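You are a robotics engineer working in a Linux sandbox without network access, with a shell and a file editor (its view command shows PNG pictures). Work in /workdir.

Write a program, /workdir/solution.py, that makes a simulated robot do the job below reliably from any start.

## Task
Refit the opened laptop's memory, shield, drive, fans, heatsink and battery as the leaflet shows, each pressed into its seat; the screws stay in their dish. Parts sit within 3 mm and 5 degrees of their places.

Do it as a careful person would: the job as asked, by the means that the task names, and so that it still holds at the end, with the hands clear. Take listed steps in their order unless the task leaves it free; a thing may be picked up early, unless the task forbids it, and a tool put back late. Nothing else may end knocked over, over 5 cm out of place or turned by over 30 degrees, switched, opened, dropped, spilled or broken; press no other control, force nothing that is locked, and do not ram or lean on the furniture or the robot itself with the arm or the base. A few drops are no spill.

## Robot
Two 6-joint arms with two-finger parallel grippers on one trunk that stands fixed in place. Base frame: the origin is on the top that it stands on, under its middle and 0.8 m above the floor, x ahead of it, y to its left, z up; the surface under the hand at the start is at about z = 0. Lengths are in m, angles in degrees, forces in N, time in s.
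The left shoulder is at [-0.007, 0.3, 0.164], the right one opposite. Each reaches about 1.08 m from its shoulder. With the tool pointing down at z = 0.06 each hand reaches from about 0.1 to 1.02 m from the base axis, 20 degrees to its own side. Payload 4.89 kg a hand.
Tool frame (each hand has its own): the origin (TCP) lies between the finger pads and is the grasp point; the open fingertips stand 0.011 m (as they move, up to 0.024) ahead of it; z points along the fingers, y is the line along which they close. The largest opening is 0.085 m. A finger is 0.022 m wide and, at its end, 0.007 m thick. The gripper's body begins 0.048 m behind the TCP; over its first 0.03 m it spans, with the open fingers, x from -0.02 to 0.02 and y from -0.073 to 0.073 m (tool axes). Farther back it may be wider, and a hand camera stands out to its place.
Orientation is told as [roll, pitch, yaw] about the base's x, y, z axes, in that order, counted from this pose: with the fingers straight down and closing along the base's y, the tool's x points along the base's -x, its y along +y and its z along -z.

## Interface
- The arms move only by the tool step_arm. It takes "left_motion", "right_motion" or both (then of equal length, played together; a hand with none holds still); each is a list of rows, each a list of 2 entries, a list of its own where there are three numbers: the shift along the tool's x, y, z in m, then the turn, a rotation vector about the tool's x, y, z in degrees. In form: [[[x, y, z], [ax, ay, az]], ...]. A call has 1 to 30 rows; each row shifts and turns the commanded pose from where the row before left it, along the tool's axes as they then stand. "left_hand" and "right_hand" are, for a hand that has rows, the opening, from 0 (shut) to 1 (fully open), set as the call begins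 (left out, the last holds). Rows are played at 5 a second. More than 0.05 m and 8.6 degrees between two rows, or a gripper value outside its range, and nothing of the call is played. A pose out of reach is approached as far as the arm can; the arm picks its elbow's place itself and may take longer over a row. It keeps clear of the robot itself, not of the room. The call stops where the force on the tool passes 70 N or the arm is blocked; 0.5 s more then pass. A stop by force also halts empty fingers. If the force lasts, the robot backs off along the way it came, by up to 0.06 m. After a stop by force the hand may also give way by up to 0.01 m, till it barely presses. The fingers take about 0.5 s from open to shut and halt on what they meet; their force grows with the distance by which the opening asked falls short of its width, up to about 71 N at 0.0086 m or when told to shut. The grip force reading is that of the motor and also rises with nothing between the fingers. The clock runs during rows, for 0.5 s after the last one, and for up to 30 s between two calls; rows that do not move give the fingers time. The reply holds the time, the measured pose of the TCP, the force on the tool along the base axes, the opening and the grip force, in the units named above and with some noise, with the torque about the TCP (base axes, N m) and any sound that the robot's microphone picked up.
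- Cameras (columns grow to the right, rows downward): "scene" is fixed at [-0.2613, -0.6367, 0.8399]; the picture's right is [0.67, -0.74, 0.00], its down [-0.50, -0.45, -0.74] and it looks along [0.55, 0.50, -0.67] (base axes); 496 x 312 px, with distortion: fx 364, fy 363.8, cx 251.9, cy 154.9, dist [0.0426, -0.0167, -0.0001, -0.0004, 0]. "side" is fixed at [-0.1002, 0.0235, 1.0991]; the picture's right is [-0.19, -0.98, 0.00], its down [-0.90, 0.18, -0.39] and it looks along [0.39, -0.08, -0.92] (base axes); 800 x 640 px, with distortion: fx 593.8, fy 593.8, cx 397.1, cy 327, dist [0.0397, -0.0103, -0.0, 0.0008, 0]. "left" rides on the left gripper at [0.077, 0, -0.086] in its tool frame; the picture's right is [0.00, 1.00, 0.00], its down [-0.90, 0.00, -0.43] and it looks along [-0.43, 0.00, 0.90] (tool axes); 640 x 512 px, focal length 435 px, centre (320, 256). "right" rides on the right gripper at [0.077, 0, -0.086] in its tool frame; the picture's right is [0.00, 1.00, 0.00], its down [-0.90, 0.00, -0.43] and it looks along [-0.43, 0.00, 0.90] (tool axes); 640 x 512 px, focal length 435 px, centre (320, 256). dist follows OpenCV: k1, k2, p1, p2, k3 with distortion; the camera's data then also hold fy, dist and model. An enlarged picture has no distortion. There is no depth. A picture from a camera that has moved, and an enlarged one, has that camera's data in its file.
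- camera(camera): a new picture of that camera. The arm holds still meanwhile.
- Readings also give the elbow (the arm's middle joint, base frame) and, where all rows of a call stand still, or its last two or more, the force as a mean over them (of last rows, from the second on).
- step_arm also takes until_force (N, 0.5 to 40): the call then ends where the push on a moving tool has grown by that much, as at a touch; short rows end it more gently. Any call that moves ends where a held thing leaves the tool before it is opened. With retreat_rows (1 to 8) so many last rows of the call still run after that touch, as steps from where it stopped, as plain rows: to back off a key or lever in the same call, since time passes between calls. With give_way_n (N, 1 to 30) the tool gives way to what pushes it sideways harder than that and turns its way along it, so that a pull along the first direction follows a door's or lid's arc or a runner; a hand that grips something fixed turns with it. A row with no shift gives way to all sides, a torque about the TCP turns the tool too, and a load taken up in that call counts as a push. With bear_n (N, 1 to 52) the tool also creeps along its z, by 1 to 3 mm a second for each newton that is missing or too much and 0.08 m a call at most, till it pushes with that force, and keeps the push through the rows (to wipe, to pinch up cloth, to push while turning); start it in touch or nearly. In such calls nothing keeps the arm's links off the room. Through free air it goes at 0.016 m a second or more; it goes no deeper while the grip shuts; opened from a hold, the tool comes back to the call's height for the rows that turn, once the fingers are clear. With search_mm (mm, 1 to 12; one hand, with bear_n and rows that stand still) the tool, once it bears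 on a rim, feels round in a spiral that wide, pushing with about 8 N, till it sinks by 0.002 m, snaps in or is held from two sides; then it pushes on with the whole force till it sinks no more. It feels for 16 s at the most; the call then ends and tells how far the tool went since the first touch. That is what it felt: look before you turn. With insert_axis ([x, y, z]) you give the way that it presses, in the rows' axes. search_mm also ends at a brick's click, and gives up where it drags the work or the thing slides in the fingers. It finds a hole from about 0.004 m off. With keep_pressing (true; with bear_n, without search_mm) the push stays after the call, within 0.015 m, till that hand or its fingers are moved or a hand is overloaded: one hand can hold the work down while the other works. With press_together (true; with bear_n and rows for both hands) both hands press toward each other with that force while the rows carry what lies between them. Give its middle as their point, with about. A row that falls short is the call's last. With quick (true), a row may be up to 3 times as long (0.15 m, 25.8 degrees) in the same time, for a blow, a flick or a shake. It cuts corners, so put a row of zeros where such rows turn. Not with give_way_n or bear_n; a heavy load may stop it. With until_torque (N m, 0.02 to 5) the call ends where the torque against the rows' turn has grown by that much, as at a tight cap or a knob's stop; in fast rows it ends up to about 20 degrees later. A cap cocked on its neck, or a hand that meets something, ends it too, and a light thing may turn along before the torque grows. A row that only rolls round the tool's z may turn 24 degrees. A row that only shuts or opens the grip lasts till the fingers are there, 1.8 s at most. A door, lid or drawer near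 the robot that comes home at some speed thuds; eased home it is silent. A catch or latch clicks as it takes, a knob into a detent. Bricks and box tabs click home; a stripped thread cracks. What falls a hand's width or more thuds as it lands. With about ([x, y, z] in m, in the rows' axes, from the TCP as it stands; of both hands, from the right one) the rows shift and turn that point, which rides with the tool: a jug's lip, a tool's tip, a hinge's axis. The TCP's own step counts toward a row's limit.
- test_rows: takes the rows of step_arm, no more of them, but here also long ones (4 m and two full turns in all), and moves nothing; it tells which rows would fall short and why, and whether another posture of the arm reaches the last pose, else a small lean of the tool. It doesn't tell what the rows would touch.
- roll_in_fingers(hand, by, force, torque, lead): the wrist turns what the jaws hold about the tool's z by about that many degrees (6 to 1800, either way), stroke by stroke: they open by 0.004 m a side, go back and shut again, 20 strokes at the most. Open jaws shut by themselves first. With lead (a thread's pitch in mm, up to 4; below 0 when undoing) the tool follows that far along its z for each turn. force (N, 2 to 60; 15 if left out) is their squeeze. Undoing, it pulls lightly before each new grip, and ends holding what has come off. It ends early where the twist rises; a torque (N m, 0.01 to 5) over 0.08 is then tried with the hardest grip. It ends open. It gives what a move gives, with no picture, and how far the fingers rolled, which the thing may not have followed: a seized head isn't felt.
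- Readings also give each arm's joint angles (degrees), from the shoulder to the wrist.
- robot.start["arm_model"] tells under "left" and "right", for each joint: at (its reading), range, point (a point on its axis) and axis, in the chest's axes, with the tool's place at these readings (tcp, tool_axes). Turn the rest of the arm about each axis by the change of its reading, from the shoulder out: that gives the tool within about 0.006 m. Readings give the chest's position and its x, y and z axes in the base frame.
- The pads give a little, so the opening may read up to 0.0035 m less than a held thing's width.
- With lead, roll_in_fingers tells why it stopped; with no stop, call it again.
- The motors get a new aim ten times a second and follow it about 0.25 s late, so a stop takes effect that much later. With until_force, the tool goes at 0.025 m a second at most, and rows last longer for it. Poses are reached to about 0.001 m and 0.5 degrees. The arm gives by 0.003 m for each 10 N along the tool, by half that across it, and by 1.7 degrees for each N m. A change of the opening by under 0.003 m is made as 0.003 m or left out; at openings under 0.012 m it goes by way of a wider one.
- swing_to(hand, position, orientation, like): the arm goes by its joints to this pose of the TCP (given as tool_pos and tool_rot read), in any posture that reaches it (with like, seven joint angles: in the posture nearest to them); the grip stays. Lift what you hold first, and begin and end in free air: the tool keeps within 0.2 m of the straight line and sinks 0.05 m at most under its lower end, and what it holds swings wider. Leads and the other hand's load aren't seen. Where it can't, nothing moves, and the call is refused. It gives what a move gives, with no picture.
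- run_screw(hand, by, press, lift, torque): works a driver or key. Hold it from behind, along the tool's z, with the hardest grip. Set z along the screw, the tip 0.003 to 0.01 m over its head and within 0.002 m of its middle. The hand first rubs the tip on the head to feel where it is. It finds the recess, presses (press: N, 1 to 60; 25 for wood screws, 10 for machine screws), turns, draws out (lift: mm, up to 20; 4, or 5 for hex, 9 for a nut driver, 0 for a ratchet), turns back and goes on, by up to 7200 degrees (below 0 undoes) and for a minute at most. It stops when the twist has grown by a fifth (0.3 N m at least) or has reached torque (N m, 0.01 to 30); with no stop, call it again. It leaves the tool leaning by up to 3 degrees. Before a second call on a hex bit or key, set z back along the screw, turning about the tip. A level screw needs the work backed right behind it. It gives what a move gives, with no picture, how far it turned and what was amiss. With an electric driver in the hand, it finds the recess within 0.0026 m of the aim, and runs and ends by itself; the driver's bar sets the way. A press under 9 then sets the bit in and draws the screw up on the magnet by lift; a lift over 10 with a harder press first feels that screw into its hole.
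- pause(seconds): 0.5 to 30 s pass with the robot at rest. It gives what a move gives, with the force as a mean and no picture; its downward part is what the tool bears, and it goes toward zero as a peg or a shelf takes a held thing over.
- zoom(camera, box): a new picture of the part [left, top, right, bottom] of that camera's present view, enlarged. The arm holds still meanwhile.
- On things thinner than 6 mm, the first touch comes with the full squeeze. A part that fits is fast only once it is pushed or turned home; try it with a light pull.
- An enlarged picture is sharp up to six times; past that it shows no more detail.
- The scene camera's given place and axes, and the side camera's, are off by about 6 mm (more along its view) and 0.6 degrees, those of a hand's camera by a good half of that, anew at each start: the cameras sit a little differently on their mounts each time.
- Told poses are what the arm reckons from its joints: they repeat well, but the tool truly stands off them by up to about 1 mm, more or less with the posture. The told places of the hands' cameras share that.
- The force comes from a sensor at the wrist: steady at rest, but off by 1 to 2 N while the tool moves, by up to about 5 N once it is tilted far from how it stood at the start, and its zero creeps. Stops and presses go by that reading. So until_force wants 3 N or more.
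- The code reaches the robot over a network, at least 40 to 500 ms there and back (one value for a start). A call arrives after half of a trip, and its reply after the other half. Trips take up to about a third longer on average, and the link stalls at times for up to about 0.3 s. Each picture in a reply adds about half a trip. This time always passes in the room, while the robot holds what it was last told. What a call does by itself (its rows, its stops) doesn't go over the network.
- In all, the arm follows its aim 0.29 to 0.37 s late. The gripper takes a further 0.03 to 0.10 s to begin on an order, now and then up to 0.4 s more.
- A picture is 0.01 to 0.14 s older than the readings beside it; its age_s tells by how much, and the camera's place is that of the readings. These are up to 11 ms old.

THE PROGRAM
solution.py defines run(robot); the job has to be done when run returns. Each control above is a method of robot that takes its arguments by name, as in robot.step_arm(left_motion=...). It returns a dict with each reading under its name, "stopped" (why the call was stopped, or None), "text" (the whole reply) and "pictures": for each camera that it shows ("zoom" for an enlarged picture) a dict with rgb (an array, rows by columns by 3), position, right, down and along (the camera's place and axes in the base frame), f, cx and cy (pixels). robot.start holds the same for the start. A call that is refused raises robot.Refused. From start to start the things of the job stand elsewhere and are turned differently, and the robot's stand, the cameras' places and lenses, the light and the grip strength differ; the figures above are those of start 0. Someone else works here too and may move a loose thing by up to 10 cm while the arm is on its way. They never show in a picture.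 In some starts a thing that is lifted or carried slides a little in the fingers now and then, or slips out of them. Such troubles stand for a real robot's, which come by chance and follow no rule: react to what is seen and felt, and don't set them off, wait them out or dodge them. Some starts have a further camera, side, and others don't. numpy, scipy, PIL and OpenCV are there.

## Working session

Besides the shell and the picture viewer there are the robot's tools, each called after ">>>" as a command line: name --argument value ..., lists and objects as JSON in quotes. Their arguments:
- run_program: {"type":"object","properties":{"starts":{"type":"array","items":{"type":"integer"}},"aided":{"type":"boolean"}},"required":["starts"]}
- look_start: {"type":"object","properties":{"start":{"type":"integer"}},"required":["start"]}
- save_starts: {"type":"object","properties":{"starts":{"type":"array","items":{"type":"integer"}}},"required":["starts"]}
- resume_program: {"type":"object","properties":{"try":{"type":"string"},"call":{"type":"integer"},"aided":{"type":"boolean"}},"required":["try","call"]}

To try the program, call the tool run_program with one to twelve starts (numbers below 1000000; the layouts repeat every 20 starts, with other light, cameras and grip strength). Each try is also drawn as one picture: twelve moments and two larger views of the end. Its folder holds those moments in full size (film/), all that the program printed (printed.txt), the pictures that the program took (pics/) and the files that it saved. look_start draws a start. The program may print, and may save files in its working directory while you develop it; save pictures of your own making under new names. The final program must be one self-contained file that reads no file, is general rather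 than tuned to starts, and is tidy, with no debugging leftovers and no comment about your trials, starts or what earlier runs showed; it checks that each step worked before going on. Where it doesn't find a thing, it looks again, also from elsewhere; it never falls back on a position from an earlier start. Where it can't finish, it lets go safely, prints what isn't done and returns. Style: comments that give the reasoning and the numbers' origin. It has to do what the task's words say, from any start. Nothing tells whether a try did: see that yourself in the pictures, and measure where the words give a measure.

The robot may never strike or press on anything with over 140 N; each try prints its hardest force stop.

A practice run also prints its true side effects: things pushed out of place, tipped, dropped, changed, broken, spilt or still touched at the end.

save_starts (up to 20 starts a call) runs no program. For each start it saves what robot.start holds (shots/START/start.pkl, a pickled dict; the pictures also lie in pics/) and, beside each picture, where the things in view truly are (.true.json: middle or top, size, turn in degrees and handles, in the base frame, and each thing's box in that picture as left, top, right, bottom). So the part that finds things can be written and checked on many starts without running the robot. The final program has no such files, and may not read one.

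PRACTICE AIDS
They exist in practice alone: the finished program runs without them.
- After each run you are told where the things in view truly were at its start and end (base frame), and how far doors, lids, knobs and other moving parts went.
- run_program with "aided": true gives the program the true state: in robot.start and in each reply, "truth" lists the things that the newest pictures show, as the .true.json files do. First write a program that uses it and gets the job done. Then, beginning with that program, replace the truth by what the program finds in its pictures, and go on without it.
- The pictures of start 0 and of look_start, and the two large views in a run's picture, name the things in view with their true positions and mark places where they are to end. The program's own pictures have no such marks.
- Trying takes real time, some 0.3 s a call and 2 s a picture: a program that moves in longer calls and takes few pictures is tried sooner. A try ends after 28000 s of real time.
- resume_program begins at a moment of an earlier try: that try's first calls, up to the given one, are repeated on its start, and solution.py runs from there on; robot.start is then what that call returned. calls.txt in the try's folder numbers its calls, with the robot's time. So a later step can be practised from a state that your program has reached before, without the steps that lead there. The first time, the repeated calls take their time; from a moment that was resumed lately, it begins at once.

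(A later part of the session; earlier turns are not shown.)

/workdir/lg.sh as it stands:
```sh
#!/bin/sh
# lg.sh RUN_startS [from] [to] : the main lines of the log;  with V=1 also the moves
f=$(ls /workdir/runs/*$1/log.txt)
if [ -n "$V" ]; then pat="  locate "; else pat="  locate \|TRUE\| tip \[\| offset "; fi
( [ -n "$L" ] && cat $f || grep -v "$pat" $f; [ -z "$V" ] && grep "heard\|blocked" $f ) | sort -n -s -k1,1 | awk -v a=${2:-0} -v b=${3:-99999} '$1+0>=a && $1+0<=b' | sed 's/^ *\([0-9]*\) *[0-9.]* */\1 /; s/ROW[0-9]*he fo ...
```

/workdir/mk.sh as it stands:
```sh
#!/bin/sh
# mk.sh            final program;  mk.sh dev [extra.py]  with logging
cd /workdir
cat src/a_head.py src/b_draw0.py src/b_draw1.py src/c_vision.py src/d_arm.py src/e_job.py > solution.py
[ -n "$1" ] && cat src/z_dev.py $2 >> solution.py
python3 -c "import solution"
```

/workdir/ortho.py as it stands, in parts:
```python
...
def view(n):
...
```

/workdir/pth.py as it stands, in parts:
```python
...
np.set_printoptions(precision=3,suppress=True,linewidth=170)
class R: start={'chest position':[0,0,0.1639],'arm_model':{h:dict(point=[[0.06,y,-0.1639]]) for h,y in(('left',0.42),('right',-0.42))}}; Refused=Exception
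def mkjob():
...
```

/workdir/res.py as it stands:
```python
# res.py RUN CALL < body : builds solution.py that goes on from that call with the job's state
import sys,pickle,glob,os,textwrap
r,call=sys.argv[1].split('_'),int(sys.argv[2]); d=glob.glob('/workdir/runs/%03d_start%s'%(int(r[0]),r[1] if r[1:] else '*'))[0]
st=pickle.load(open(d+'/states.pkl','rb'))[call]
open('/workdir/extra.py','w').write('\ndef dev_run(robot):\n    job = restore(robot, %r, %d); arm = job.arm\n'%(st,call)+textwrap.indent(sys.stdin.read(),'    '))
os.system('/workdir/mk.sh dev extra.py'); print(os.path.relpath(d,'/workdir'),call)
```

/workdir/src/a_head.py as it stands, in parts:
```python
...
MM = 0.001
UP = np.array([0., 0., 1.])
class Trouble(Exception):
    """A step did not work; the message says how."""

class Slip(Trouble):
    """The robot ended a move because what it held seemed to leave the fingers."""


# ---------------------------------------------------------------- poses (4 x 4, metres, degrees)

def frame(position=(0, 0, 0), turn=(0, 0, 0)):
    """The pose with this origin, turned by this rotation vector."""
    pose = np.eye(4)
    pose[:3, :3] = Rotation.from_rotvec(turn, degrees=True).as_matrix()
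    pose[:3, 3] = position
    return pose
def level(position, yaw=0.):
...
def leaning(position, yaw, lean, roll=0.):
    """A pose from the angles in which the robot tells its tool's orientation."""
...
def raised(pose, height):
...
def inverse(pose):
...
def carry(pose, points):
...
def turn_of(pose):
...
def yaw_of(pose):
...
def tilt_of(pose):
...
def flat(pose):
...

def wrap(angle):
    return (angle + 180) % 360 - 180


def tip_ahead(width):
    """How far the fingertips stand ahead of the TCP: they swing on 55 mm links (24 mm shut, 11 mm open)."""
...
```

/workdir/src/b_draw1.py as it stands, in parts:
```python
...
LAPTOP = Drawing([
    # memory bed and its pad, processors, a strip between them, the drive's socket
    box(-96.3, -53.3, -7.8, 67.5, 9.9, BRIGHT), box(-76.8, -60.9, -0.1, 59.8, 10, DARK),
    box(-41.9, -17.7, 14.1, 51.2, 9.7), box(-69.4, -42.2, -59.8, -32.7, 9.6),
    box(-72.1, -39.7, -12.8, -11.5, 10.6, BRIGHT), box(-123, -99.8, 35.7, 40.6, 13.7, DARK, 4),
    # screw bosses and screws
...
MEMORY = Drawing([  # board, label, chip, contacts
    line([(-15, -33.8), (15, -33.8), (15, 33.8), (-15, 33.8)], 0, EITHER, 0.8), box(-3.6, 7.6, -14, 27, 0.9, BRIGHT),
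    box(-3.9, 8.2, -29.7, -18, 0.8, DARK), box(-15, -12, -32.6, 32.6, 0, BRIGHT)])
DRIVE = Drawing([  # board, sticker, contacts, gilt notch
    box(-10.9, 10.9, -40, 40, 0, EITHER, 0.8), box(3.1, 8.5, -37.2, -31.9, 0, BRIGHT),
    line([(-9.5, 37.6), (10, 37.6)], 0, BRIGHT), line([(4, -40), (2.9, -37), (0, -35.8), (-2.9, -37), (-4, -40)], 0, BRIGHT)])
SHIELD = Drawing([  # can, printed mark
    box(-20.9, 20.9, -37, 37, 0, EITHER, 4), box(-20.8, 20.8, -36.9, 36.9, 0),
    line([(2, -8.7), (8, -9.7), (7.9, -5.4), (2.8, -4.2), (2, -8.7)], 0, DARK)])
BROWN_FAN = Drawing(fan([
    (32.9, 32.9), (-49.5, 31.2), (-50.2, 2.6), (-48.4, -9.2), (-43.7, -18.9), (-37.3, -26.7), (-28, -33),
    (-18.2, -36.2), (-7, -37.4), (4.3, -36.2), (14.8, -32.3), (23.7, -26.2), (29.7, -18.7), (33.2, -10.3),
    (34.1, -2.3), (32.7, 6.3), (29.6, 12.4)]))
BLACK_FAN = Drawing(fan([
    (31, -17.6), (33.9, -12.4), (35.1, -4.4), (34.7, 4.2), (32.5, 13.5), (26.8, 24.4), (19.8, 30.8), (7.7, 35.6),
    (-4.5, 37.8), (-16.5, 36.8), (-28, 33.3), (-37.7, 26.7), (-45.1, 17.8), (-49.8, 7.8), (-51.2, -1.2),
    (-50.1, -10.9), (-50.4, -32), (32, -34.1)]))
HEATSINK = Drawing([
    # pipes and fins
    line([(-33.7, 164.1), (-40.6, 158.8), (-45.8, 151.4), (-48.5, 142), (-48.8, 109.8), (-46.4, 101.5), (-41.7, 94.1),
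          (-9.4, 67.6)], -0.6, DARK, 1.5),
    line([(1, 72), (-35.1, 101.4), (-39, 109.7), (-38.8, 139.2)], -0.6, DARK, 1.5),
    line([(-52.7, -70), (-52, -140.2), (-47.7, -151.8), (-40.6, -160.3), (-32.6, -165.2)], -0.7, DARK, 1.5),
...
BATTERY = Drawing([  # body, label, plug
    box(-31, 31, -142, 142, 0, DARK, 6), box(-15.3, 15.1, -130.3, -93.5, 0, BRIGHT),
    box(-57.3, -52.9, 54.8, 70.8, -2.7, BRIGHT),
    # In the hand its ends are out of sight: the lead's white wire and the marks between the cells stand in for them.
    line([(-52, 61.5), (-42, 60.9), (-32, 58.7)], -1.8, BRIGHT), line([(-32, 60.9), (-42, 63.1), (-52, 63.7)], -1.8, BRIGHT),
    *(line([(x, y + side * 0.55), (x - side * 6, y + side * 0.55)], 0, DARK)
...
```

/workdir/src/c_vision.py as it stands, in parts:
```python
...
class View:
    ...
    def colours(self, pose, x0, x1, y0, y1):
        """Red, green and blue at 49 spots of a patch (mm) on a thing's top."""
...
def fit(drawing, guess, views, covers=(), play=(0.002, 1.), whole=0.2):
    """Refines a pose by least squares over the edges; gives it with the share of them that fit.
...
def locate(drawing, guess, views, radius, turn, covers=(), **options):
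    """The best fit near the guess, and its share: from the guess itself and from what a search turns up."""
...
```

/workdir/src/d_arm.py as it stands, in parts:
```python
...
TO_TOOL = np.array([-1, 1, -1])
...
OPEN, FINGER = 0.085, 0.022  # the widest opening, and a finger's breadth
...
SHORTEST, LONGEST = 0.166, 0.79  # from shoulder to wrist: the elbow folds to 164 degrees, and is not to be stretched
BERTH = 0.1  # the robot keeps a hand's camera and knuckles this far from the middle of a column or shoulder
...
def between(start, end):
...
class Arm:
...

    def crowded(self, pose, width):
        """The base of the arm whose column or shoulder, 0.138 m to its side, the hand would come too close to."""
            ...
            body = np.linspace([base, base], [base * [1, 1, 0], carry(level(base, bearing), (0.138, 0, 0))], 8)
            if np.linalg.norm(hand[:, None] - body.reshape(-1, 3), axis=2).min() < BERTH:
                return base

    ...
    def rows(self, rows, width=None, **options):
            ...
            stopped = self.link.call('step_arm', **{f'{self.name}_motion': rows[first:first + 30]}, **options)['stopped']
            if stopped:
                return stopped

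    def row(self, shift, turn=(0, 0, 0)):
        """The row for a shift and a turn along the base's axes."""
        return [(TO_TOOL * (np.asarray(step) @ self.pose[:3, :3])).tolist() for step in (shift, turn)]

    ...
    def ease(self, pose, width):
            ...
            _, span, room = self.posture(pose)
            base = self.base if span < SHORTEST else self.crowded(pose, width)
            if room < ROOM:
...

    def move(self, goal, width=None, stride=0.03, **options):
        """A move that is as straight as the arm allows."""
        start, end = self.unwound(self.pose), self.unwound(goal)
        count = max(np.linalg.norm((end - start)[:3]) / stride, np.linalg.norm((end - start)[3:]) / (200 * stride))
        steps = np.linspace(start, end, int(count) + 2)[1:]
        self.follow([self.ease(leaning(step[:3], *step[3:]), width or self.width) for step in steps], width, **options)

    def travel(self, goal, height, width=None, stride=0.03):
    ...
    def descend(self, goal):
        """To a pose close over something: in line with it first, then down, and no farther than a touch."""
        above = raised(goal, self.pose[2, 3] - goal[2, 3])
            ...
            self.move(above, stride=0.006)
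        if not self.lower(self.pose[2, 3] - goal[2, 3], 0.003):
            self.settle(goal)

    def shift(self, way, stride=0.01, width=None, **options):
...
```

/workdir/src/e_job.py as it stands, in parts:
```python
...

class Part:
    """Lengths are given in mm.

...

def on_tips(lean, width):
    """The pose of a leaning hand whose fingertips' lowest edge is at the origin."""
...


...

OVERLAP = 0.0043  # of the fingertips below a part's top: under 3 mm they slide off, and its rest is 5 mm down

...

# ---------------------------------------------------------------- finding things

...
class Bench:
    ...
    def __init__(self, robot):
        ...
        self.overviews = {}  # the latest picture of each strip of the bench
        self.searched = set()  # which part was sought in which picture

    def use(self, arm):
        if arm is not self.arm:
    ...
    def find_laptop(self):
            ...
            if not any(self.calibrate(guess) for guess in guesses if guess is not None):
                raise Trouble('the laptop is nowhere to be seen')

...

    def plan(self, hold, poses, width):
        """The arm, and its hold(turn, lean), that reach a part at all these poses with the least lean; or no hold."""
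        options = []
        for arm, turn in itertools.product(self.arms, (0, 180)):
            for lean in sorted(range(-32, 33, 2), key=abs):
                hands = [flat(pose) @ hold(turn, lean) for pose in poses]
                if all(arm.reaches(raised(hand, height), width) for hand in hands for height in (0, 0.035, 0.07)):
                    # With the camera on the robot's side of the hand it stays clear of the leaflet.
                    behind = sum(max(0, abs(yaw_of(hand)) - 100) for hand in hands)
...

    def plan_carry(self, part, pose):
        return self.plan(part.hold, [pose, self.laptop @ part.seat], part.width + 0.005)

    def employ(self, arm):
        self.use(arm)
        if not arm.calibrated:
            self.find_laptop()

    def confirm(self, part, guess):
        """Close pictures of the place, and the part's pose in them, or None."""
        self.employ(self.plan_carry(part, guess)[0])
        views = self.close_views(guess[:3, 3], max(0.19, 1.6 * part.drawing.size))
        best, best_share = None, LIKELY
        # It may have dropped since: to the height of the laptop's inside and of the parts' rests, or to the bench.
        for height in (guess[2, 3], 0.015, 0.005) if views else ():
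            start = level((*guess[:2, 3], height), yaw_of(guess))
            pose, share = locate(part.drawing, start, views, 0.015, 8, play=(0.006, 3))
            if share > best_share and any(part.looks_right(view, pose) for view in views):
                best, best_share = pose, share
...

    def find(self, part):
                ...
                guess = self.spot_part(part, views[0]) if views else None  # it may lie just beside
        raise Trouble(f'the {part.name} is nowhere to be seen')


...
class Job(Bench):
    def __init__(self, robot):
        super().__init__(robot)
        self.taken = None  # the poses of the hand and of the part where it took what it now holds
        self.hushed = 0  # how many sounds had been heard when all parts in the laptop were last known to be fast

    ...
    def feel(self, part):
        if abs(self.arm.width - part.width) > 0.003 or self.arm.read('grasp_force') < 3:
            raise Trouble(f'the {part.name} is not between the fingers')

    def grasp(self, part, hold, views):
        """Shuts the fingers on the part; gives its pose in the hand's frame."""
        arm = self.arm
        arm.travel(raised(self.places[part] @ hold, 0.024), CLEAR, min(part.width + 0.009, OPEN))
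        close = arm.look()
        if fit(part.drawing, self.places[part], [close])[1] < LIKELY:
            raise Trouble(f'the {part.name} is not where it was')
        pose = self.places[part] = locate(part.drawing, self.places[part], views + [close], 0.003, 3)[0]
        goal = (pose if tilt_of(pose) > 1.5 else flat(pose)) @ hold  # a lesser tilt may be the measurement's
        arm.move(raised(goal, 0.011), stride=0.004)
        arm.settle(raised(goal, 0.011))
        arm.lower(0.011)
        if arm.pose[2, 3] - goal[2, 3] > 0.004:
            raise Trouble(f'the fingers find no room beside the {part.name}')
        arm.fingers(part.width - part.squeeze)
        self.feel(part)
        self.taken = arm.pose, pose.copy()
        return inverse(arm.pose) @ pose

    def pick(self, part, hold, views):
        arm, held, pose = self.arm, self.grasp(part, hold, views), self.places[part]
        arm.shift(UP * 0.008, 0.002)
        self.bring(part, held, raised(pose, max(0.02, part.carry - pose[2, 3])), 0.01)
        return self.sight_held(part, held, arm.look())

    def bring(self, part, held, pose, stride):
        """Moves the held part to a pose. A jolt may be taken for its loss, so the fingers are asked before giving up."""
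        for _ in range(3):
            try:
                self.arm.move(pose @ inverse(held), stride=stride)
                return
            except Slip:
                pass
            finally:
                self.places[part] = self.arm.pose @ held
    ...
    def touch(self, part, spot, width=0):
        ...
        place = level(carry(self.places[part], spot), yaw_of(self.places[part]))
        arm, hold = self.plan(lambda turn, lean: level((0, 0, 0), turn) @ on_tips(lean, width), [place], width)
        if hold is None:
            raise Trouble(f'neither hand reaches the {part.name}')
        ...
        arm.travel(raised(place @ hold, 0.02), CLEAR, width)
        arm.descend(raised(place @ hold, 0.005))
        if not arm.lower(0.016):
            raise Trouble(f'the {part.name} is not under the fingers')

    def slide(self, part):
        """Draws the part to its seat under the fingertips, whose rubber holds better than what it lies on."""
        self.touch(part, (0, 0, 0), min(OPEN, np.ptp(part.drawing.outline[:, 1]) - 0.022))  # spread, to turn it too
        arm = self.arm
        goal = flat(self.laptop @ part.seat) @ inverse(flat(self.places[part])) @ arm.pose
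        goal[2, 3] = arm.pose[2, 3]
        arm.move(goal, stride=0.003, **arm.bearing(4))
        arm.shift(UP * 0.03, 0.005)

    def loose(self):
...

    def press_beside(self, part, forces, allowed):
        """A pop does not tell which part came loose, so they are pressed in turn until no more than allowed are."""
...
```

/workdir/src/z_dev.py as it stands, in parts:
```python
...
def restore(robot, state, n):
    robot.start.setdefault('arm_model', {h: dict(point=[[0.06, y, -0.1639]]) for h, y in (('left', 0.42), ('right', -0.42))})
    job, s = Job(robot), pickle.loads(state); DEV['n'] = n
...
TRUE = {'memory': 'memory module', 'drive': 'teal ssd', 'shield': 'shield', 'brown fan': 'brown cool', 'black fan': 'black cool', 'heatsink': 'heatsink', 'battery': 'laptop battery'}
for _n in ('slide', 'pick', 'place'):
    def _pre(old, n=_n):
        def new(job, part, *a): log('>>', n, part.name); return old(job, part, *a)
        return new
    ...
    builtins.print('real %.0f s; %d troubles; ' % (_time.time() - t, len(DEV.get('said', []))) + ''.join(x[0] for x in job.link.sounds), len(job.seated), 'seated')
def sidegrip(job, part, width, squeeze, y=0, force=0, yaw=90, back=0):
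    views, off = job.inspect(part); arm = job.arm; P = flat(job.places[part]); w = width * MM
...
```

View /workdir/start0/pics/000_side.png

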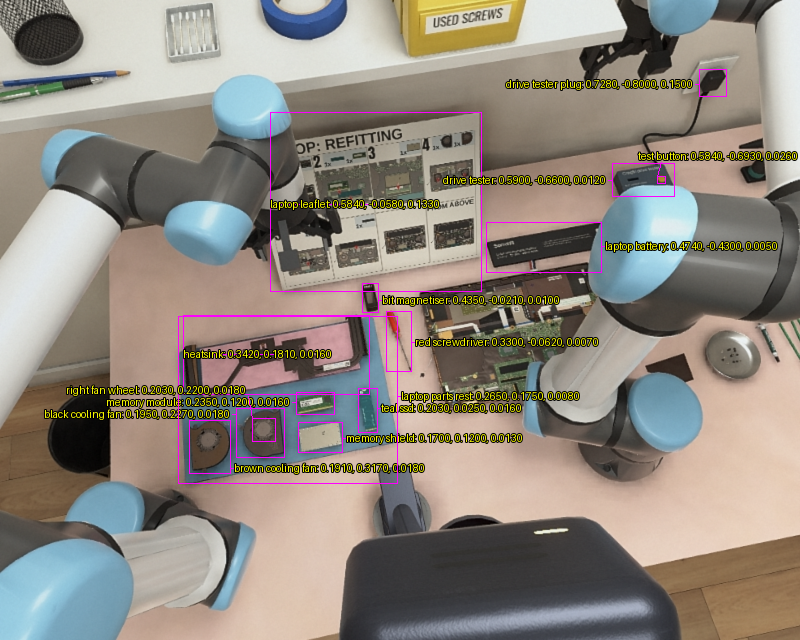

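```bash
cd /workdir && ./lg.sh 083_start38 340 385; sed -n 360,375p runs/083_start38/calls.txt | cut -c1-260; python3 res.py 83_38 366 <<'EOF'
H = BY['heatsink']
S = pickle.loads(%r) if False else None
EOF
```

```text
345 >> place heatsink
347 !!!! heatsink: the heatsink is not between the fingers
353 spot heatsink 351 (260.10 742.53 18.29 | 1.06 -0.31 -2.18)
357 INSPECT heatsink left (-3.28 442.55 3.91 | 1.01 0.16 -2.13)
357 >> pick heatsink
366 >> place heatsink
368 !!!! heatsink: the left hand did not arrive: out of reach
378 INSPECT heatsink left (-2.81 442.72 3.57 | 0.97 0.00 -2.47)
378 >> pick heatsink
360 711.2 s camera
361 713.6 s step_arm
362 716.8 s step_arm
363 718.2 s step_arm
364 720.0 s step_arm
365 721.5 s step_arm
366 721.5 s camera
367 723.4 s step_arm
368 725.1 s step_arm
369 726.9 s step_arm
370 728.2 s step_arm
371 730.4 s step_arm
372 731.9 s step_arm
373 733.6 s step_arm
374 734.8 s step_arm
375 739.5 s step_arm
runs/083_start38 366Traceback (most recent call last):
  File "<string>", line 1, in <module>
    import solution
  File "/workdir/solution.py", line 1342
    S = pickle.loads(%r) if False else None
                     ^
SyntaxError: invalid syntax
```

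```bash
cd /workdir && python3 res.py 83_38 367 <<'EOF'
H = BY['heatsink']
held = inverse(arm.pose) @ job.places[H]
seat = job.laptop @ H.seat
log('hand', ps(arm.pose), arm.read('joint angles'))
def test(goal, shift=0):
    start, end = arm.unwound(arm.pose), arm.unwound(goal)
    steps = np.linspace(start, end, 23)[1:]
    poses = [arm.ease(frame((shift * min(1, (i + 1) / 3), 0, 0)) @ leaning(s[:3], *s[3:]), 0.016) for i, s in enumerate(steps)]
    st = [inverse(a) @ b for a, b in zip([arm.pose] + poses, poses)]
    rows = [[(TO_TOOL * s[:3, 3]).tolist(), (TO_TOOL * turn_of(s)).tolist()] for s in st]
    r = robot.test_rows(left_motion=rows); log(shift, r['text'][:700])
    return poses
goal = raised(seat, H.carry - seat[2, 3]) @ inverse(held)
P = test(goal)
for i, p in enumerate(P[:14]): log(i + 1, ps(p), np.round(arm.posture(p), 3))
for s in (0.01, 0.02, 0.03, 0.05): test(goal, s)
EOF
```

```text
runs/083_start38 367
```

>>> resume_program --try "runs/083_start38" --call 367

```text
start 38: the program ran to its end; ended at 724 s after 5 calls; force stops 0; side effects: heatsink is still touched; picture: runs/087_start38/film.png
truly, at the start (base frame, m): memory module middle [0.227, 0.735, 0.016], turned -92.0 degrees; memory shield middle [0.161, 0.738, 0.013], turned -92.0 degrees; teal ssd middle [0.191, 0.642, 0.016], turned -2.0 degrees; brown cooling fan middle [0.19, 0.934, 0.018], turned -92.0 degrees; black cooling fan middle [0.19, 0.843, 0.018], turned -92.0 degrees; heatsink middle [0.336, 0.792, 0.016], turned -92.0 degrees; laptop battery middle [0.474, 0.17, 0.005], turned -90.0 degrees; red antenna lead middle [0.362, 0.097, 0.045], turned to 150.0 degrees (shut 0.0, open 150.0); laptop parts rest middle [0.259, 0.789, 0.008], turned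 -92.0 degrees; left fan wheel middle [0.202, 0.936, 0.018], turned to 0.0 degrees (shut 0.0, open 360.0); right fan wheel middle [0.198, 0.836, 0.018], turned to -0.0 degrees (shut 0.0, open 360.0); tweezers leg middle [0.313, 0.057, 0.004], turned to -0.0 degrees (shut 0.0, open 3.0); steel tweezers middle [0.323, 0.063, 0.005], turned -90.0 degrees; nylon spudger middle [0.38, -0.034, 0.003], turned 87.0 degrees; blue memory module middle [0.385, -0.13, 0.001], turned -95.0 degrees; usb board ribbon cable middle [0.331, 0.22, 0.009], turned to -0.0 degrees (shut 0.0, open 50.0)
truly, at the end (base frame, m): memory module middle [0.227, 0.331, 0.012], turned -90.0 degrees; memory shield middle [0.224, 0.331, 0.012], turned -90.0 degrees; teal ssd middle [0.189, 0.297, 0.012], turned -90.0 degrees; brown cooling fan middle [0.271, 0.418, 0.011], turned -90.0 degrees; black cooling fan middle [0.274, 0.192, 0.011], turned -90.0 degrees; heatsink middle [0.26, 0.743, 0.05], turned -92.0 degrees; laptop battery middle [0.474, 0.17, 0.005], turned -90.0 degrees; laptop parts rest middle [0.259, 0.789, 0.008], turned -92.0 degrees; white antenna lead middle [0.271, 0.496, 0.005], turned to 0.0 degrees (shut 0.0, open 150.0); red screwdriver middle [0.33, 0.538, 0.007], turned 98.0 degrees; bit magnetiser middle [0.435, 0.579, 0.01], turned -90.0 degrees; left fan wheel middle [0.283, 0.42, 0.011], turned to -0.3 degrees (shut 0.0, open 360.0); audio board ribbon cable middle [0.325, 0.383, 0.01], turned to -0.0 degrees (shut 0.0, open 50.0); touchpad ribbon cable middle [0.337, 0.324, 0.009], turned to -0.0 degrees (shut 0.0, open 50.0); laptop leaflet middle [0.578, 0.557, 0.133], turned -90.0 degrees; opened laptop middle [0.298, 0.3, 0.012], turned -90.0 degrees
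truly, parts that move: red antenna lead turns from 0 (shut) to 150 (open) degrees: 150 at the start, 150 to 150 on the way, 150 at the end; left fan wheel turns from 0 (shut) to 360 (open) degrees: 0 at the start, -0.3 to 0 on the way, -0.3 at the end; right fan wheel turns from 0 (shut) to 360 (open) degrees: -0 at the start, -0.5 to 0.5 on the way, 0.5 at the end; tweezers leg turns from 0 (shut) to 3 (open) degrees: -0 at the start, -0 to -0 on the way, -0 at the end; usb board ribbon cable turns from 0 (shut) to 50 (open) degrees: -0 at the start, -0 to -0 on the way, 0 at the end; syringe plunger slides from 0 (shut) to 30 (open) mm: 0 at the start, 0 to 0 on the way, 0 at the end; usb board connector latch turns from 0 (shut) to 90 (open) degrees: -0 at the start, -0 to -0 on the way, -0 at the end; sensor connector latch turns from 0 (shut) to 90 (open) degrees: -0 at the start, -0 to -0 on the way, -0 at the end
real 2 s; 0 troubles; sssss 5 seated
```

```bash
cd /workdir && cat $(ls -d runs/* | tail -1)/log.txt
```

```text
367  723.4 hand (212.50 658.50 74.90 | 1.01 -0.72 88.30) [-85.4, -22.6, 0.0, 150.6, 129.1, 90.2, 2.9]
367  723.4 0 left hand would fall short: row 4, 5, 6, 7, 8, 9, 10, 11, 12, 13, 14, 15, 16, 17, 18, 19, 20, 21, 22 (row 4: the arm would meet the robot's body; short by 0.011 m and 0.0 degrees; another posture of the arm reaches the last pose)
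367  723.4 1 (212.79 638.29 74.87 | 1.00 -0.71 88.40) [84.92  0.2   0.33]
367  723.4 2 (213.07 618.08 74.83 | 0.99 -0.70 88.51) [84.35  0.18  0.33]
367  723.4 3 (213.36 597.86 74.80 | 0.99 -0.69 88.61) [83.65  0.17  0.33]
367  723.4 4 (215.04 579.08 74.76 | 0.98 -0.68 88.71) [82.4   0.17  0.33]
367  723.4 5 (225.13 567.43 74.73 | 0.98 -0.68 88.82) [78.47  0.17  0.32]
367  723.4 6 (234.92 552.95 74.70 | 0.97 -0.67 88.92) [74.17  0.17  0.31]
367  723.4 7 (245.00 536.15 74.66 | 0.96 -0.66 89.02) [69.19  0.17  0.3 ]
367  723.4 8 (255.11 516.79 74.63 | 0.96 -0.65 89.13) [63.46  0.17  0.29]
367  723.4 9 (263.94 494.39 74.59 | 0.95 -0.64 89.23) [57.14  0.17  0.29]
367  723.4 10 (269.90 469.12 74.56 | 0.94 -0.63 89.34) [50.46  0.17  0.28]
367  723.4 11 (274.34 442.23 74.53 | 0.94 -0.62 89.44) [43.12  0.17  0.28]
367  723.4 12 (273.92 414.42 74.49 | 0.93 -0.62 89.54) [35.93  0.17  0.28]
367  723.4 13 (270.57 387.27 74.46 | 0.92 -0.61 89.65) [28.72  0.17  0.28]
367  723.4 14 (264.60 361.84 74.42 | 0.92 -0.60 89.75) [21.74  0.17  0.29]
367  723.4 0.01 left hand would fall short: row 5, 6, 7, 8, 9, 10, 11, 12, 13, 14, 15, 16, 17, 18, 19, 20, 21, 22 (row 5: the arm would meet the robot's body; short by 0.016 m and 0.0 degrees; another posture of the arm reaches the last pose)
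367  723.4 0.02 left hand would fall short: row 5, 6, 7, 8, 9, 10, 11, 12, 13, 14, 15, 16, 17, 18, 19, 20, 21, 22 (row 5: the arm would meet the robot's body; short by 0.01 m and 0.0 degrees; another posture of the arm reaches the last pose)
367  723.4 0.03 left hand would fall short: row 6 (row 6: the arm would meet the robot's body; short by 0.014 m and 0.0 degrees; another posture of the arm reaches the last pose)
367  723.4 0.05 every row is in reach
```

```bash
cd /workdir && cp -r src src_bak_2100 && python3 - <<'EOF'
import pickle
s=pickle.load(open('shots/0/start.pkl','rb')); print(s['arm_model']['left']['point'][:2], s['chest position'])
import re
def sub(f, a, b):
    t=open(f).read(); assert t.count(a)==1, (f, a, t.count(a)); open(f,'w').write(t.replace(a,b))
A,D,E='src/a_head.py','src/d_arm.py','src/e_job.py'

sub(A,'''class Slip(Trouble):
    """The robot ended a move because what it held seemed to leave the fingers."""
''','''class Slip(Trouble):
    """The robot ended a move because what it held seemed to leave the fingers."""


class Short(Trouble):
    """The arm fell short of a pose that it cannot take."""


class Lost(Trouble):
    """A thing does not show anywhere on the bench."""
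''')
sub(A,'''def wrap(angle):''','''def steadied(pose):
    """A measured pose, without a tilt so small that it may be the measurement's own."""
    return pose if tilt_of(pose) > 1.5 else flat(pose)


def wrap(angle):''')

sub(D,'''    def crowded(self, pose, width):''','''    def crowded(self, pose, width, margin=0.):''')
sub(D,'''axis=2).min() < BERTH:''','''axis=2).min() < BERTH + margin:''')
sub(D,'''        if stopped:
            back = (start - self.pose)[:3, 3]
            self.shift(back * min(1, 0.03 / (np.linalg.norm(back) + MM)))
        raise Trouble(f'the {self.name} hand did not arrive: {stopped or "out of reach"}')

    def ease(self, pose, width):''','''        if not stopped:
            raise Short(f'the {self.name} hand fell short')
        back = (start - self.pose)[:3, 3]
        self.shift(back * min(1, 0.03 / (np.linalg.norm(back) + MM)))
        raise Trouble(f'the {self.name} hand did not arrive: {stopped}')

    def ease(self, pose, width, margin):''')
sub(D,'''            base = self.base if span < SHORTEST else self.crowded(pose, width)''','''            base = self.base if span < SHORTEST else self.crowded(pose, width, margin)''')
sub(D,'''    def move(self, goal, width=None, stride=0.03, **options):
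        """A move that is as straight as the arm allows."""
        start, end = self.unwound(self.pose), self.unwound(goal)
        count = max(np.linalg.norm((end - start)[:3]) / stride, np.linalg.norm((end - start)[3:]) / (200 * stride))
        steps = np.linspace(start, end, int(count) + 2)[1:]
        self.follow([self.ease(leaning(step[:3], *step[3:]), width or self.width) for step in steps], width, **options)
''','''    def way_to(self, goal, width, stride, margin):
        """Poses as nearly in line as the arm allows; away from both ends they give its body a margin more."""
        start, end = self.unwound(self.pose), self.unwound(goal)
        count = max(np.linalg.norm((end - start)[:3]) / stride, np.linalg.norm((end - start)[3:]) / (200 * stride))
        steps = np.linspace(start, end, int(count) + 2)[1:]
        from_ends = np.linalg.norm(steps[:, None, :2] - [start[:2], end[:2]], axis=2).min(1)
        return [self.ease(leaning(step[:3], *step[3:]), width, np.clip(distance - 0.02, 0, margin))
                for step, distance in zip(steps, from_ends)]

    def move(self, goal, width=None, stride=0.03, **options):
        """Where the robot will not go the close way round itself, a wider one is tried."""
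        try:
            self.follow(self.way_to(goal, width or self.width, stride, 0.02), width, **options)
        except Short:
            self.follow(self.way_to(goal, width or self.width, stride, 0.06), width, **options)
''')

t=open(E).read()
i,j=t.index('class Part:'),t.index('def on_tips')
t=t[:i]+'''class Grip:
    """A way to take a part: x, y (mm) and yaw of the hand on it, the width between the pads, and the least lean."""

    def __init__(self, x, y, yaw, width, lean=0):
        self.pose, self.width, self.lean = level((x * MM, y * MM, -OVERLAP), yaw), width * MM, lean
        self.opening = min(self.width + 0.007, OPEN)
        # Upright fingers ride up over an edge under 3 mm; leaning ones reach down with a corner, which bites.
        self.least_overlap = 0.0012 if lean else 0.003

    def hold(self, turn, lean):
        """The hand's pose in the part's frame, turned half round or not, and leaning about the closing line."""
        # The strip in which a leaning pad meets the part is centred on the grip.
        strip = np.sign(lean) * min(FINGER, OVERLAP / np.tan(np.radians(abs(lean) or 1))) / 2
        return self.pose @ level((0, 0, 0), turn) @ frame((strip, 0, 0)) @ on_tips(lean, self.width)


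def board_grips(length, breadth):
    """By its ends, for which its seat has room; lying flat on something, with leaning fingers wherever they fit."""
    return [Grip(0, 0, 0, length), Grip(0, 0, 90, breadth, LEAN), Grip(0, 0, 0, length, LEAN),
            *(Grip(0, side * length / 4, 90, breadth, LEAN) for side in (-1, 1))]


def grips_along(x, y, yaw, width, shift):
    """One grip, then the same with leaning fingers, and shifted either way along the gripped edges."""
    way = np.array([np.cos(np.radians(yaw)), np.sin(np.radians(yaw))])
    return [Grip(*(x, y) + side * shift * way, yaw, width, lean) for lean in (0, LEAN) for side in (0, -1, 1)]


class Part:
    """Lengths are given in mm.

    seat: x, y, z and yaw of the part in the laptop, once it has snapped in. grips: in the order of trying.
    squeeze: how much narrower than the part the jaws are asked to be, at about 7 N a millimetre.
    release: the height over the seat at which the fingertips are just clear of what stands beside it.
    middle: where to push it home. ends: what has to be tucked in before.
    carry: the height of its top on the way. slides: near its seat there is little room to grip it again.
    way: the offsets from its seat through which it goes in, if not straight down. hover: the height over the first
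    of them, or over the release, from which on its far ends may touch.
    """

    def __init__(self, name, drawing, test, seat, grips, release=0, middle=(0, 0, 0), ends=(),
                 squeeze=2.8, carry=52, slides=False, way=None, hover=5):
        self.name, self.drawing, self.test, self.grips, self.slides = name, drawing, test, grips, slides
        self.seat = level(np.multiply(seat[:3], MM), seat[3])
        self.way = way or [frame(UP * release * MM)]
        self.squeeze, self.hover, self.carry = np.multiply((squeeze, hover, carry), MM)
        self.middle, self.ends = np.multiply(middle, MM), np.multiply(ends, MM)
        # How it lies when it leans on the laptop's rim or on a rest, with one edge 14 mm higher than the other.
        breadth, length = np.degrees(np.arcsin(0.014 / np.ptp(drawing.outline, axis=0)[:2]))
        self.slants = [frame(turn=np.multiply(side, turn)) for turn in ((length, 0, 0), (0, breadth, 0)) for side in (-1, 1)]

    def miss(self, offset):
        """How far an offset from its seat puts its worst corner aside."""
        return np.linalg.norm((carry(offset, self.drawing.outline) - self.drawing.outline)[:, :2], axis=1).max()

    def looks_right(self, view, pose):
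        return self.test is None or self.test(lambda *patch: view.colours(pose, *patch))


'''+t[j:]
i,j=t.index('OVERLAP = 0.0043'),t.index('# ---------------------------------------------------------------- finding things')
t=t[:i]+'''OVERLAP = 0.0043  # of the fingertips below a part's top: its rest is 5 mm down
LEAN = 16  # degrees, from which on the fingers' corners hold a 2 mm board that lies flat

FANS = [Part('brown fan', BROWN_FAN, brown_plate, (-16.2, 119.2, 14, 0.9), grips_along(-6.2, -2.7, 1.2, 69.3, 7),
             release=1, middle=(-28, 0, 0)),
        Part('black fan', BLACK_FAN, black_plate, (-17.6, -115.5, 14, 0.1), grips_along(-6.2, 2.3, -1.5, 70.8, 7),
             release=1, middle=(-28, 0, 0))]

# In the leaflet's order. Seats: screw holes over their bosses, the rest as the leaflet's view from above has them.
PARTS = [
    Part('memory', MEMORY, green_board, (-72.9, 29.9, 12.1, 0.2), board_grips(67.2, 30),
         release=4, middle=(2, 0, 0.9), slides=True),
    Part('drive', DRIVE, teal_with_contacts, (-111.1, -4.3, 12.8, 0.2), board_grips(80, 21.8),
         release=5.5, middle=(3, 0, 0), slides=True),
    Part('shield', SHIELD, plain_with_mark, (-74.9, 29.9, 14.4, 0), board_grips(74, 41.8), release=2, slides=True),
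    *FANS,
    # The heatsink's fins go between the fans and the side walls with about a millimetre of play. Something overhangs
    # the place of the left fin's front corner, so that fin goes down 6 mm farther back and is slid forward under it.
    Part('heatsink', HEATSINK, None, (-37.9, -1.4, 14.1, 0.3), grips_along(-44.1, -86, 90.6, 16, 12),
         middle=(12.5, 5, 0.2), ends=[(18, -161, 0.3), (18, 165, 0.3)], squeeze=6, hover=9,
         way=[tipped(-6, 0.4, 2.5), tipped(-6, 0.2, 2.5), tipped(0, 0.2, 2.5), tipped(0, -0.3, 1.4)]),
    # The battery passes over an antenna lead that stands 50 mm high.
    Part('battery', BATTERY, dark_with_label, (72.8, -3.1, 14.7, 0), grips_along(0, 0, -90, 62, 25),
         release=6, squeeze=5, carry=68, slides=True),
]


'''+t[j:]
open(E,'w').write(t)

sub(E,'''        self.searched = set()  # which part was sought in which picture
''','''        self.searched = set()  # which part was sought in which picture
        self.tried = set()  # the grips that failed where the part now lies
''')
sub(E,'''raise Trouble('the laptop is nowhere to be seen')''','''raise Lost('the laptop is nowhere to be seen')''')
sub(E,'''raise Trouble(f'the {part.name} is nowhere to be seen')''','''raise Lost(f'the {part.name} is nowhere to be seen')''')
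sub(E,'''    def plan(self, hold, poses, width):
        """The arm, and its hold(turn, lean), that reach a part at all these poses with the least lean; or no hold."""
        options = []
        for arm, turn in itertools.product(self.arms, (0, 180)):
            for lean in sorted(range(-32, 33, 2), key=abs):
                hands = [flat(pose) @ hold(turn, lean) for pose in poses]
                if all(arm.reaches(raised(hand, height), width) for hand in hands for height in (0, 0.035, 0.07)):
''','''    def plan(self, hold, poses, width, least=0):
        """The arm, and its hold(turn, lean), that reach a part at all these poses with the least lean; or no hold."""
        options = []
        for arm, turn in itertools.product(self.arms, (0, 180)):
            for lean in (side * lean for lean in range(least, 33, 2) for side in (-1, 1)):
                hands = [steadied(pose) @ hold(turn, lean) for pose in poses]
                if all(tilt_of(hand) < 45 and arm.reaches(raised(hand, height), width)
                       for hand in hands for height in (0, 0.035, 0.07)):
''')
sub(E,'''    def plan_carry(self, part, pose):
        return self.plan(part.hold, [pose, self.laptop @ part.seat], part.width + 0.005)
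''','''    def plan_carry(self, part, pose):
        """The arm, the first untried grip and the hold with which the part can go from there to its seat."""
        for grip in (grip for grip in part.grips if grip not in self.tried):
            arm, hold = self.plan(grip.hold, [pose, self.laptop @ part.seat], grip.width + 0.005, grip.lean)
            if hold is not None:
                return arm, grip, hold
        return self.plan_touch(flat(pose), 0)[0], None, None

    def plan_touch(self, place, width):
        return self.plan(lambda turn, lean: level((0, 0, 0), turn) @ on_tips(lean, width), [place], width)
''')
sub(E,'''        # It may have dropped since: to the height of the laptop's inside and of the parts' rests, or to the bench.
        for height in (guess[2, 3], 0.015, 0.005) if views else ():
            start = level((*guess[:2, 3], height), yaw_of(guess))
            pose, share = locate(part.drawing, start, views, 0.015, 8, play=(0.006, 3))
''','''        # It may have dropped since: to the height of the laptop's inside and of the rests, to the bench, or in between.
        starts = [level((*guess[:2, 3], height), yaw_of(guess)) for height in (guess[2, 3], 0.015, 0.005, 0.011)]
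        for start in starts[:3] + [starts[3] @ slant for slant in part.slants] if views else ():
            pose, share = locate(part.drawing, start, views, 0.015, 8, play=(0.006, 3 + tilt_of(start) / 3))
''')
sub(E,'''        self.taken = None  # the poses of the hand and of the part where it took what it now holds
''','''        self.grip = None  # the one in use
        self.taken = None  # the poses of the hand and of the part where it took what it now holds
''')
sub(E,'''abs(self.arm.width - part.width) > 0.003''','''abs(self.arm.width - self.grip.width) > 0.003''')
t=open(E).read()
i,j=t.index('    def grasp('),t.index('    def bring(')
t=t[:i]+'''    def grasp(self, part, hold, views):
        """Shuts the fingers on the part; gives its pose in the hand's frame."""
        arm, grip = self.arm, self.grip
        arm.travel(raised(self.places[part] @ hold, 0.024), CLEAR, grip.opening)
        close = arm.look()
        if fit(part.drawing, self.places[part], [close])[1] < LIKELY:
            raise Trouble(f'the {part.name} is not where it was')
        pose = self.places[part] = locate(part.drawing, self.places[part], views + [close], 0.003, 3)[0]
        goal = steadied(pose) @ hold
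        # The fingertips come down as they shut. So the open ones feel for that room first, and rise by as much again.
        advance = round(tip_ahead(grip.width) - tip_ahead(grip.opening), 3)
        if not arm.descend(raised(goal, 0.008)):
            arm.lower(0.008 + advance)
        if OVERLAP - advance - (arm.pose - goal)[2, 3] < grip.least_overlap:
            raise Trouble(f'the fingers find no room beside the {part.name}')
        if advance:
            arm.shift(UP * advance)
        arm.fingers(grip.width - part.squeeze)
        self.feel(part)
        self.taken = arm.pose, pose.copy()
        return inverse(arm.pose) @ pose

    def pick(self, part, grip, hold, views):
        """Takes the part up; gives its pose in the hand's frame."""
        self.grip = grip
        self.tried.add(grip)
        arm, held, pose = self.arm, self.grasp(part, hold, views), self.places[part]
        arm.shift(UP * 0.008, 0.002)
        self.bring(part, held, raised(pose, max(0.02, part.carry - pose[2, 3])), 0.01)
        held = self.sight_held(part, held, arm.look())
        self.tried.clear()
        return held

'''+t[j:]
open(E,'w').write(t)
sub(D,'''        """To a pose close over something: in line with it first, then down, and no farther than a touch."""''','''        """To a pose close over something: in line with it first, then down; gives whether a touch ended that early."""''')
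sub(D,'''        if not self.lower(self.pose[2, 3] - goal[2, 3], 0.003):
            self.settle(goal)
''','''        touched = self.lower(self.pose[2, 3] - goal[2, 3], 0.003)
        if not touched:
            self.settle(goal)
        return touched
''')
sub(E,'''        arm, hold = self.plan(lambda turn, lean: level((0, 0, 0), turn) @ on_tips(lean, width), [place], width)
        if hold is None:''','''        arm, hold = self.plan_touch(place, width)
        if hold is None:''')
sub(E,'''        arm.descend(raised(place @ hold, 0.005))
        if not arm.lower(0.016):''','''        if not (arm.descend(raised(place @ hold, 0.005)) or arm.lower(0.016)):''')
sub(E,'''    def slide(self, part):
        """Draws the part to its seat under the fingertips, whose rubber holds better than what it lies on."""
        self.touch(part, (0, 0, 0), min(OPEN, np.ptp(part.drawing.outline[:, 1]) - 0.022))  # spread, to turn it too
        arm = self.arm
        goal = flat(self.laptop @ part.seat) @ inverse(flat(self.places[part])) @ arm.pose
        goal[2, 3] = arm.pose[2, 3]
        arm.move(goal, stride=0.003, **arm.bearing(4))
        arm.shift(UP * 0.03, 0.005)
''','''    def slide(self, part, place):
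        """Draws the part to a place under the fingertips, whose rubber holds better than what it lies on."""
        self.touch(part, (0, 0, 0), min(OPEN, np.ptp(part.drawing.outline[:, 1]) - 0.022))  # spread, to turn it too
        arm = self.arm
        goal = flat(place) @ inverse(flat(self.places[part])) @ arm.pose
        goal[2, 3] = arm.pose[2, 3]
        arm.move(goal, stride=0.003, **arm.bearing(4))
        arm.shift(UP * 0.03, 0.005)

    def nudge(self, part, turn):
        """Slides a part that no grip takes a finger's breadth on: inward if it is in the laptop, or else away from it."""
        inside = all(abs(carry(inverse(self.laptop), self.places[part][:3, 3]))[:2] < LAPTOP.outline[:, :2].max(0))
        way = (self.laptop - self.places[part])[:3, 3] * [1, 1, 0] * (1 if inside else -1)
        self.tried.clear()
        self.slide(part, frame(carry(level((0, 0, 0), turn), FINGER * way / np.linalg.norm(way))) @ self.places[part])
''')
t=open(E).read()
i=t.index('    def press_beside(')
t=t[:i]+'''    def popped(self):
        return 'pop' in self.link.sounds[self.hushed:]

    def press_others(self, forces, allowed):
        """A pop does not tell which part came loose, so they are pressed in turn until no more than allowed are."""
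        for other in sorted(self.seated, key=lambda other: other not in FANS):  # the fans come loose most easily
            if self.loose() > allowed and self.popped():
                self.places[other] = self.laptop @ self.seated[other]
                self.press(other, other.middle, forces)

    def fasten(self, part):
        """Presses the part in, and again those that it has levered out; gives whether all of them are fast."""
        for end in part.ends:
            if self.loose() > 0:
                self.press(part, end, [20])
        for effort in range(1, 4):
            heard = len(self.link.sounds)
            self.press_others(PUSHES[:effort], 1)
            if self.loose() > 0:
                proud = self.press(part, part.middle, PUSHES)
                self.press_others(PUSHES[:effort], 0)
            if self.loose() <= 0:
                return True
            if len(self.link.sounds) == heard and (effort == 3 or proud > PROUD or not self.popped()):
                return proud < PROUD  # all is down and takes the full push in silence: a snap went unheard
        return False

    def refit(self, part):
        """Looks, does what the part's place calls for, and looks again, until it is fast in its seat."""
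        fast, pressed, slides, searches = False, False, 0, 0
        turns = itertools.cycle((0, 70, -70))
        self.tried.clear()
        for _ in range(30):
            try:
                views, offset = self.inspect(part)
                miss = part.miss(offset)
                if (fast or self.loose() <= 0) and miss < 0.003:
                    self.seated[part], self.hushed = part.seat @ offset, len(self.link.sounds)
                    return
                arm, grip, hold = self.plan_carry(part, self.places[part])
                fast = False
                if miss < 0.002 and not pressed:
                    pressed = True
                    fast = self.fasten(part)
                elif miss < 0.012 and part.slides and slides < 3:
                    pressed, slides = False, slides + 1
                    self.slide(part, self.laptop @ part.seat)
                elif grip is None:
                    self.nudge(part, next(turns))
                elif arm is self.arm:  # if not, the next look is the other hand's
                    pressed, slides = False, 0
                    self.place(part, self.pick(part, grip, hold, views))
            except Trouble as trouble:
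                print(f'{part.name}: {trouble}')
                self.recover(part)
                searches += isinstance(trouble, Lost)
                if searches == 2:
                    break
        raise Trouble(f'the {part.name} is not seated')

    def begin(self):
        for arm in self.arms:
            arm.draw_back()
        self.arms[1].park()
        self.find_laptop()


def run(robot):
    job = Job(robot)
    job.begin()
    for part in PARTS:
        job.refit(part)
'''
open(E,'w').write(t)
EOF
sed -i 's/point=\[\[0.06, y, -0.1639\]\]/point=[[0.06, y, 0.0]]/' src/z_dev.py; sed -i 's/point=\[\[0.06,y,-0.1639\]\]/point=[[0.06,y,0.0]]/' pth.py; ./mk.sh dev goon.py
```

```text
[[0.06, 0.42, 0.0], [-0.0074, 0.2996, 0.0]] [-0.0001, -0.0, 0.1639]
```

```bash
cd /workdir && sed -i 's/grips_along(-44.1, -86, 90.6, 16, 12)/grips_along(-44.1, -86, 90.6, 16, 8)/' src/e_job.py && python3 - <<'EOF'
t=open('src/z_dev.py').read()
t=t.replace("""for _n in ('slide', 'pick', 'place'):
    def _pre(old, n=_n):
        def new(job, part, *a): log('>>', n, part.name); return old(job, part, *a)""","""for _n in ('slide', 'pick', 'place', 'nudge'):
    def _pre(old, n=_n):
        def new(job, part, *a): log('>>', n, part.name, *(['grip', part.grips.index(a[0]), 'at', ps(inverse(job.laptop) @ job.places[part])] if n == 'pick' else [])); return old(job, part, *a)""")
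t=t[:t.index('def sidegrip')]
t+='''_follow = Arm.follow
def follow(arm, poses, width=None, **k):
    """simulated slip: the fingers open after DEV['drop'] metres of the carry"""
    if DEV.get('drop') is not None and arm.read('grasp_force') > 3:
        last = arm.pose
        for i, p in enumerate(poses):
            DEV['drop'] -= np.linalg.norm((p - last)[:2, 3]); last = p
            if DEV['drop'] < 0:
                DEV['drop'] = None; _follow(arm, poses[:i + 1], width, **k)
                log('#### DROP at', ps(inverse(DEV['job'].laptop) @ arm.pose))
                try: _follow(arm, poses[i:i + 3], arm.width + 0.006)
                except Trouble: pass
                raise Slip('dropped')
    return _follow(arm, poses, width, **k)
Arm.follow = follow
def with_drops(robot, counts, seed, span=(0.03, 0.98)):
    rng = np.random.default_rng(seed + int(robot.start['pictures']['left']['rgb'].sum()) % 100000); counts = dict(counts)
    old = Job.approach
    def approach(job, part, held):
        if counts.get(part.name):
            counts[part.name] -= 1
            DEV['drop'] = rng.uniform(*span) * np.linalg.norm((job.laptop @ part.seat - job.arm.pose @ held)[:2, 3])
        try: return old(job, part, held)
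        finally: DEV['drop'] = None
    Job.approach = approach
'''
open('src/z_dev.py','w').write(t)
EOF
python3 res.py 83_21 89 <<'EOF'
job.refit(BY['drive'])
EOF
```

```text
runs/083_start21 89
```

>>> resume_program --try "runs/083_start21" --call 89 --aided true

```text
start 21: the program ran to its end; ended at 243 s after 57 calls; force stops 0; side effects: none; picture: runs/088_start21/film.png
truly, at the start (base frame, m): memory module middle [0.235, 0.12, 0.016], turned -90.0 degrees; memory shield middle [0.17, 0.12, 0.013], turned -90.0 degrees; teal ssd middle [0.203, 0.025, 0.016], turned 0.0 degrees; brown cooling fan middle [0.191, 0.317, 0.018], turned -90.0 degrees; black cooling fan middle [0.195, 0.227, 0.018], turned -90.0 degrees; heatsink middle [0.342, 0.181, 0.016], turned -90.0 degrees; laptop battery middle [0.474, -0.43, 0.005], turned -90.0 degrees; red antenna lead middle [0.362, -0.503, 0.045], turned to 150.0 degrees (shut 0.0, open 150.0); usb board ribbon cable middle [0.331, -0.38, 0.009], turned to -0.0 degrees (shut 0.0, open 50.0); sensor ribbon cable middle [0.327, -0.35, 0.01], turned to -0.0 degrees (shut 0.0, open 50.0); backlight ribbon cable middle [0.326, -0.339, 0.01], turned to -0.0 degrees (shut 0.0, open 50.0); keyboard ribbon cable middle [0.338, -0.314, 0.009], turned to -0.0 degrees (shut 0.0, open 50.0); keyboard connector latch middle [0.314, -0.314, 0.012], turned to -0.0 degrees (shut 0.0, open 90.0); touchpad ribbon cable middle [0.337, -0.276, 0.009], turned to -0.0 degrees (shut 0.0, open 50.0); laptop leaflet middle [0.581, -0.005, 0.133], turned -91.0 degrees; laptop lid middle [0.299, -0.3, 0.003], turned to -0.0 degrees (shut 0.0, open 135.0)
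truly, at the end (base frame, m): memory module middle [0.227, -0.269, 0.012], turned -89.0 degrees; memory shield middle [0.17, 0.12, 0.013], turned -90.0 degrees; teal ssd middle [0.189, -0.304, 0.012], turned -90.0 degrees; brown cooling fan middle [0.191, 0.317, 0.018], turned -90.0 degrees; black cooling fan middle [0.195, 0.227, 0.018], turned -90.0 degrees; heatsink middle [0.342, 0.181, 0.016], turned -90.0 degrees; laptop battery middle [0.474, -0.43, 0.005], turned -90.0 degrees; opened laptop middle [0.298, -0.3, 0.012], turned -90.0 degrees; backlight connector latch middle [0.315, -0.339, 0.012], turned to -0.0 degrees (shut 0.0, open 90.0); sensor connector latch middle [0.315, -0.35, 0.012], turned to -0.0 degrees (shut 0.0, open 90.0); keyboard connector latch middle [0.314, -0.314, 0.012], turned to -0.0 degrees (shut 0.0, open 90.0); laptop lid middle [0.299, -0.3, 0.003], turned to -0.0 degrees (shut 0.0, open 135.0); backlight ribbon cable middle [0.326, -0.339, 0.01], turned to 0.0 degrees (shut 0.0, open 50.0); usb board connector latch middle [0.314, -0.379, 0.012], turned to -0.0 degrees (shut 0.0, open 90.0); sensor ribbon cable middle [0.327, -0.35, 0.01], turned to -0.0 degrees (shut 0.0, open 50.0); keyboard ribbon cable middle [0.338, -0.314, 0.009], turned to -0.0 degrees (shut 0.0, open 50.0)
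truly, parts that move: red antenna lead turns from 0 (shut) to 150 (open) degrees: 150 at the start, 150 to 150 on the way, 150 at the end; usb board ribbon cable turns from 0 (shut) to 50 (open) degrees: -0 at the start, -0 to -0 on the way, -0 at the end; sensor ribbon cable turns from 0 (shut) to 50 (open) degrees: -0 at the start, -0 to -0 on the way, -0 at the end; backlight ribbon cable turns from 0 (shut) to 50 (open) degrees: -0 at the start, -0 to -0 on the way, 0 at the end; keyboard ribbon cable turns from 0 (shut) to 50 (open) degrees: -0 at the start, -0 to -0 on the way, -0 at the end; keyboard connector latch turns from 0 (shut) to 90 (open) degrees: -0 at the start, -0 to -0 on the way, -0 at the end; touchpad ribbon cable turns from 0 (shut) to 50 (open) degrees: -0 at the start, -0 to -0 on the way, 0 at the end; laptop lid turns from 0 (shut) to 135 (open) degrees: -0 at the start, -0 to -0 on the way, -0 at the end
real 122 s; 1 troubles; ss 2 seated
```

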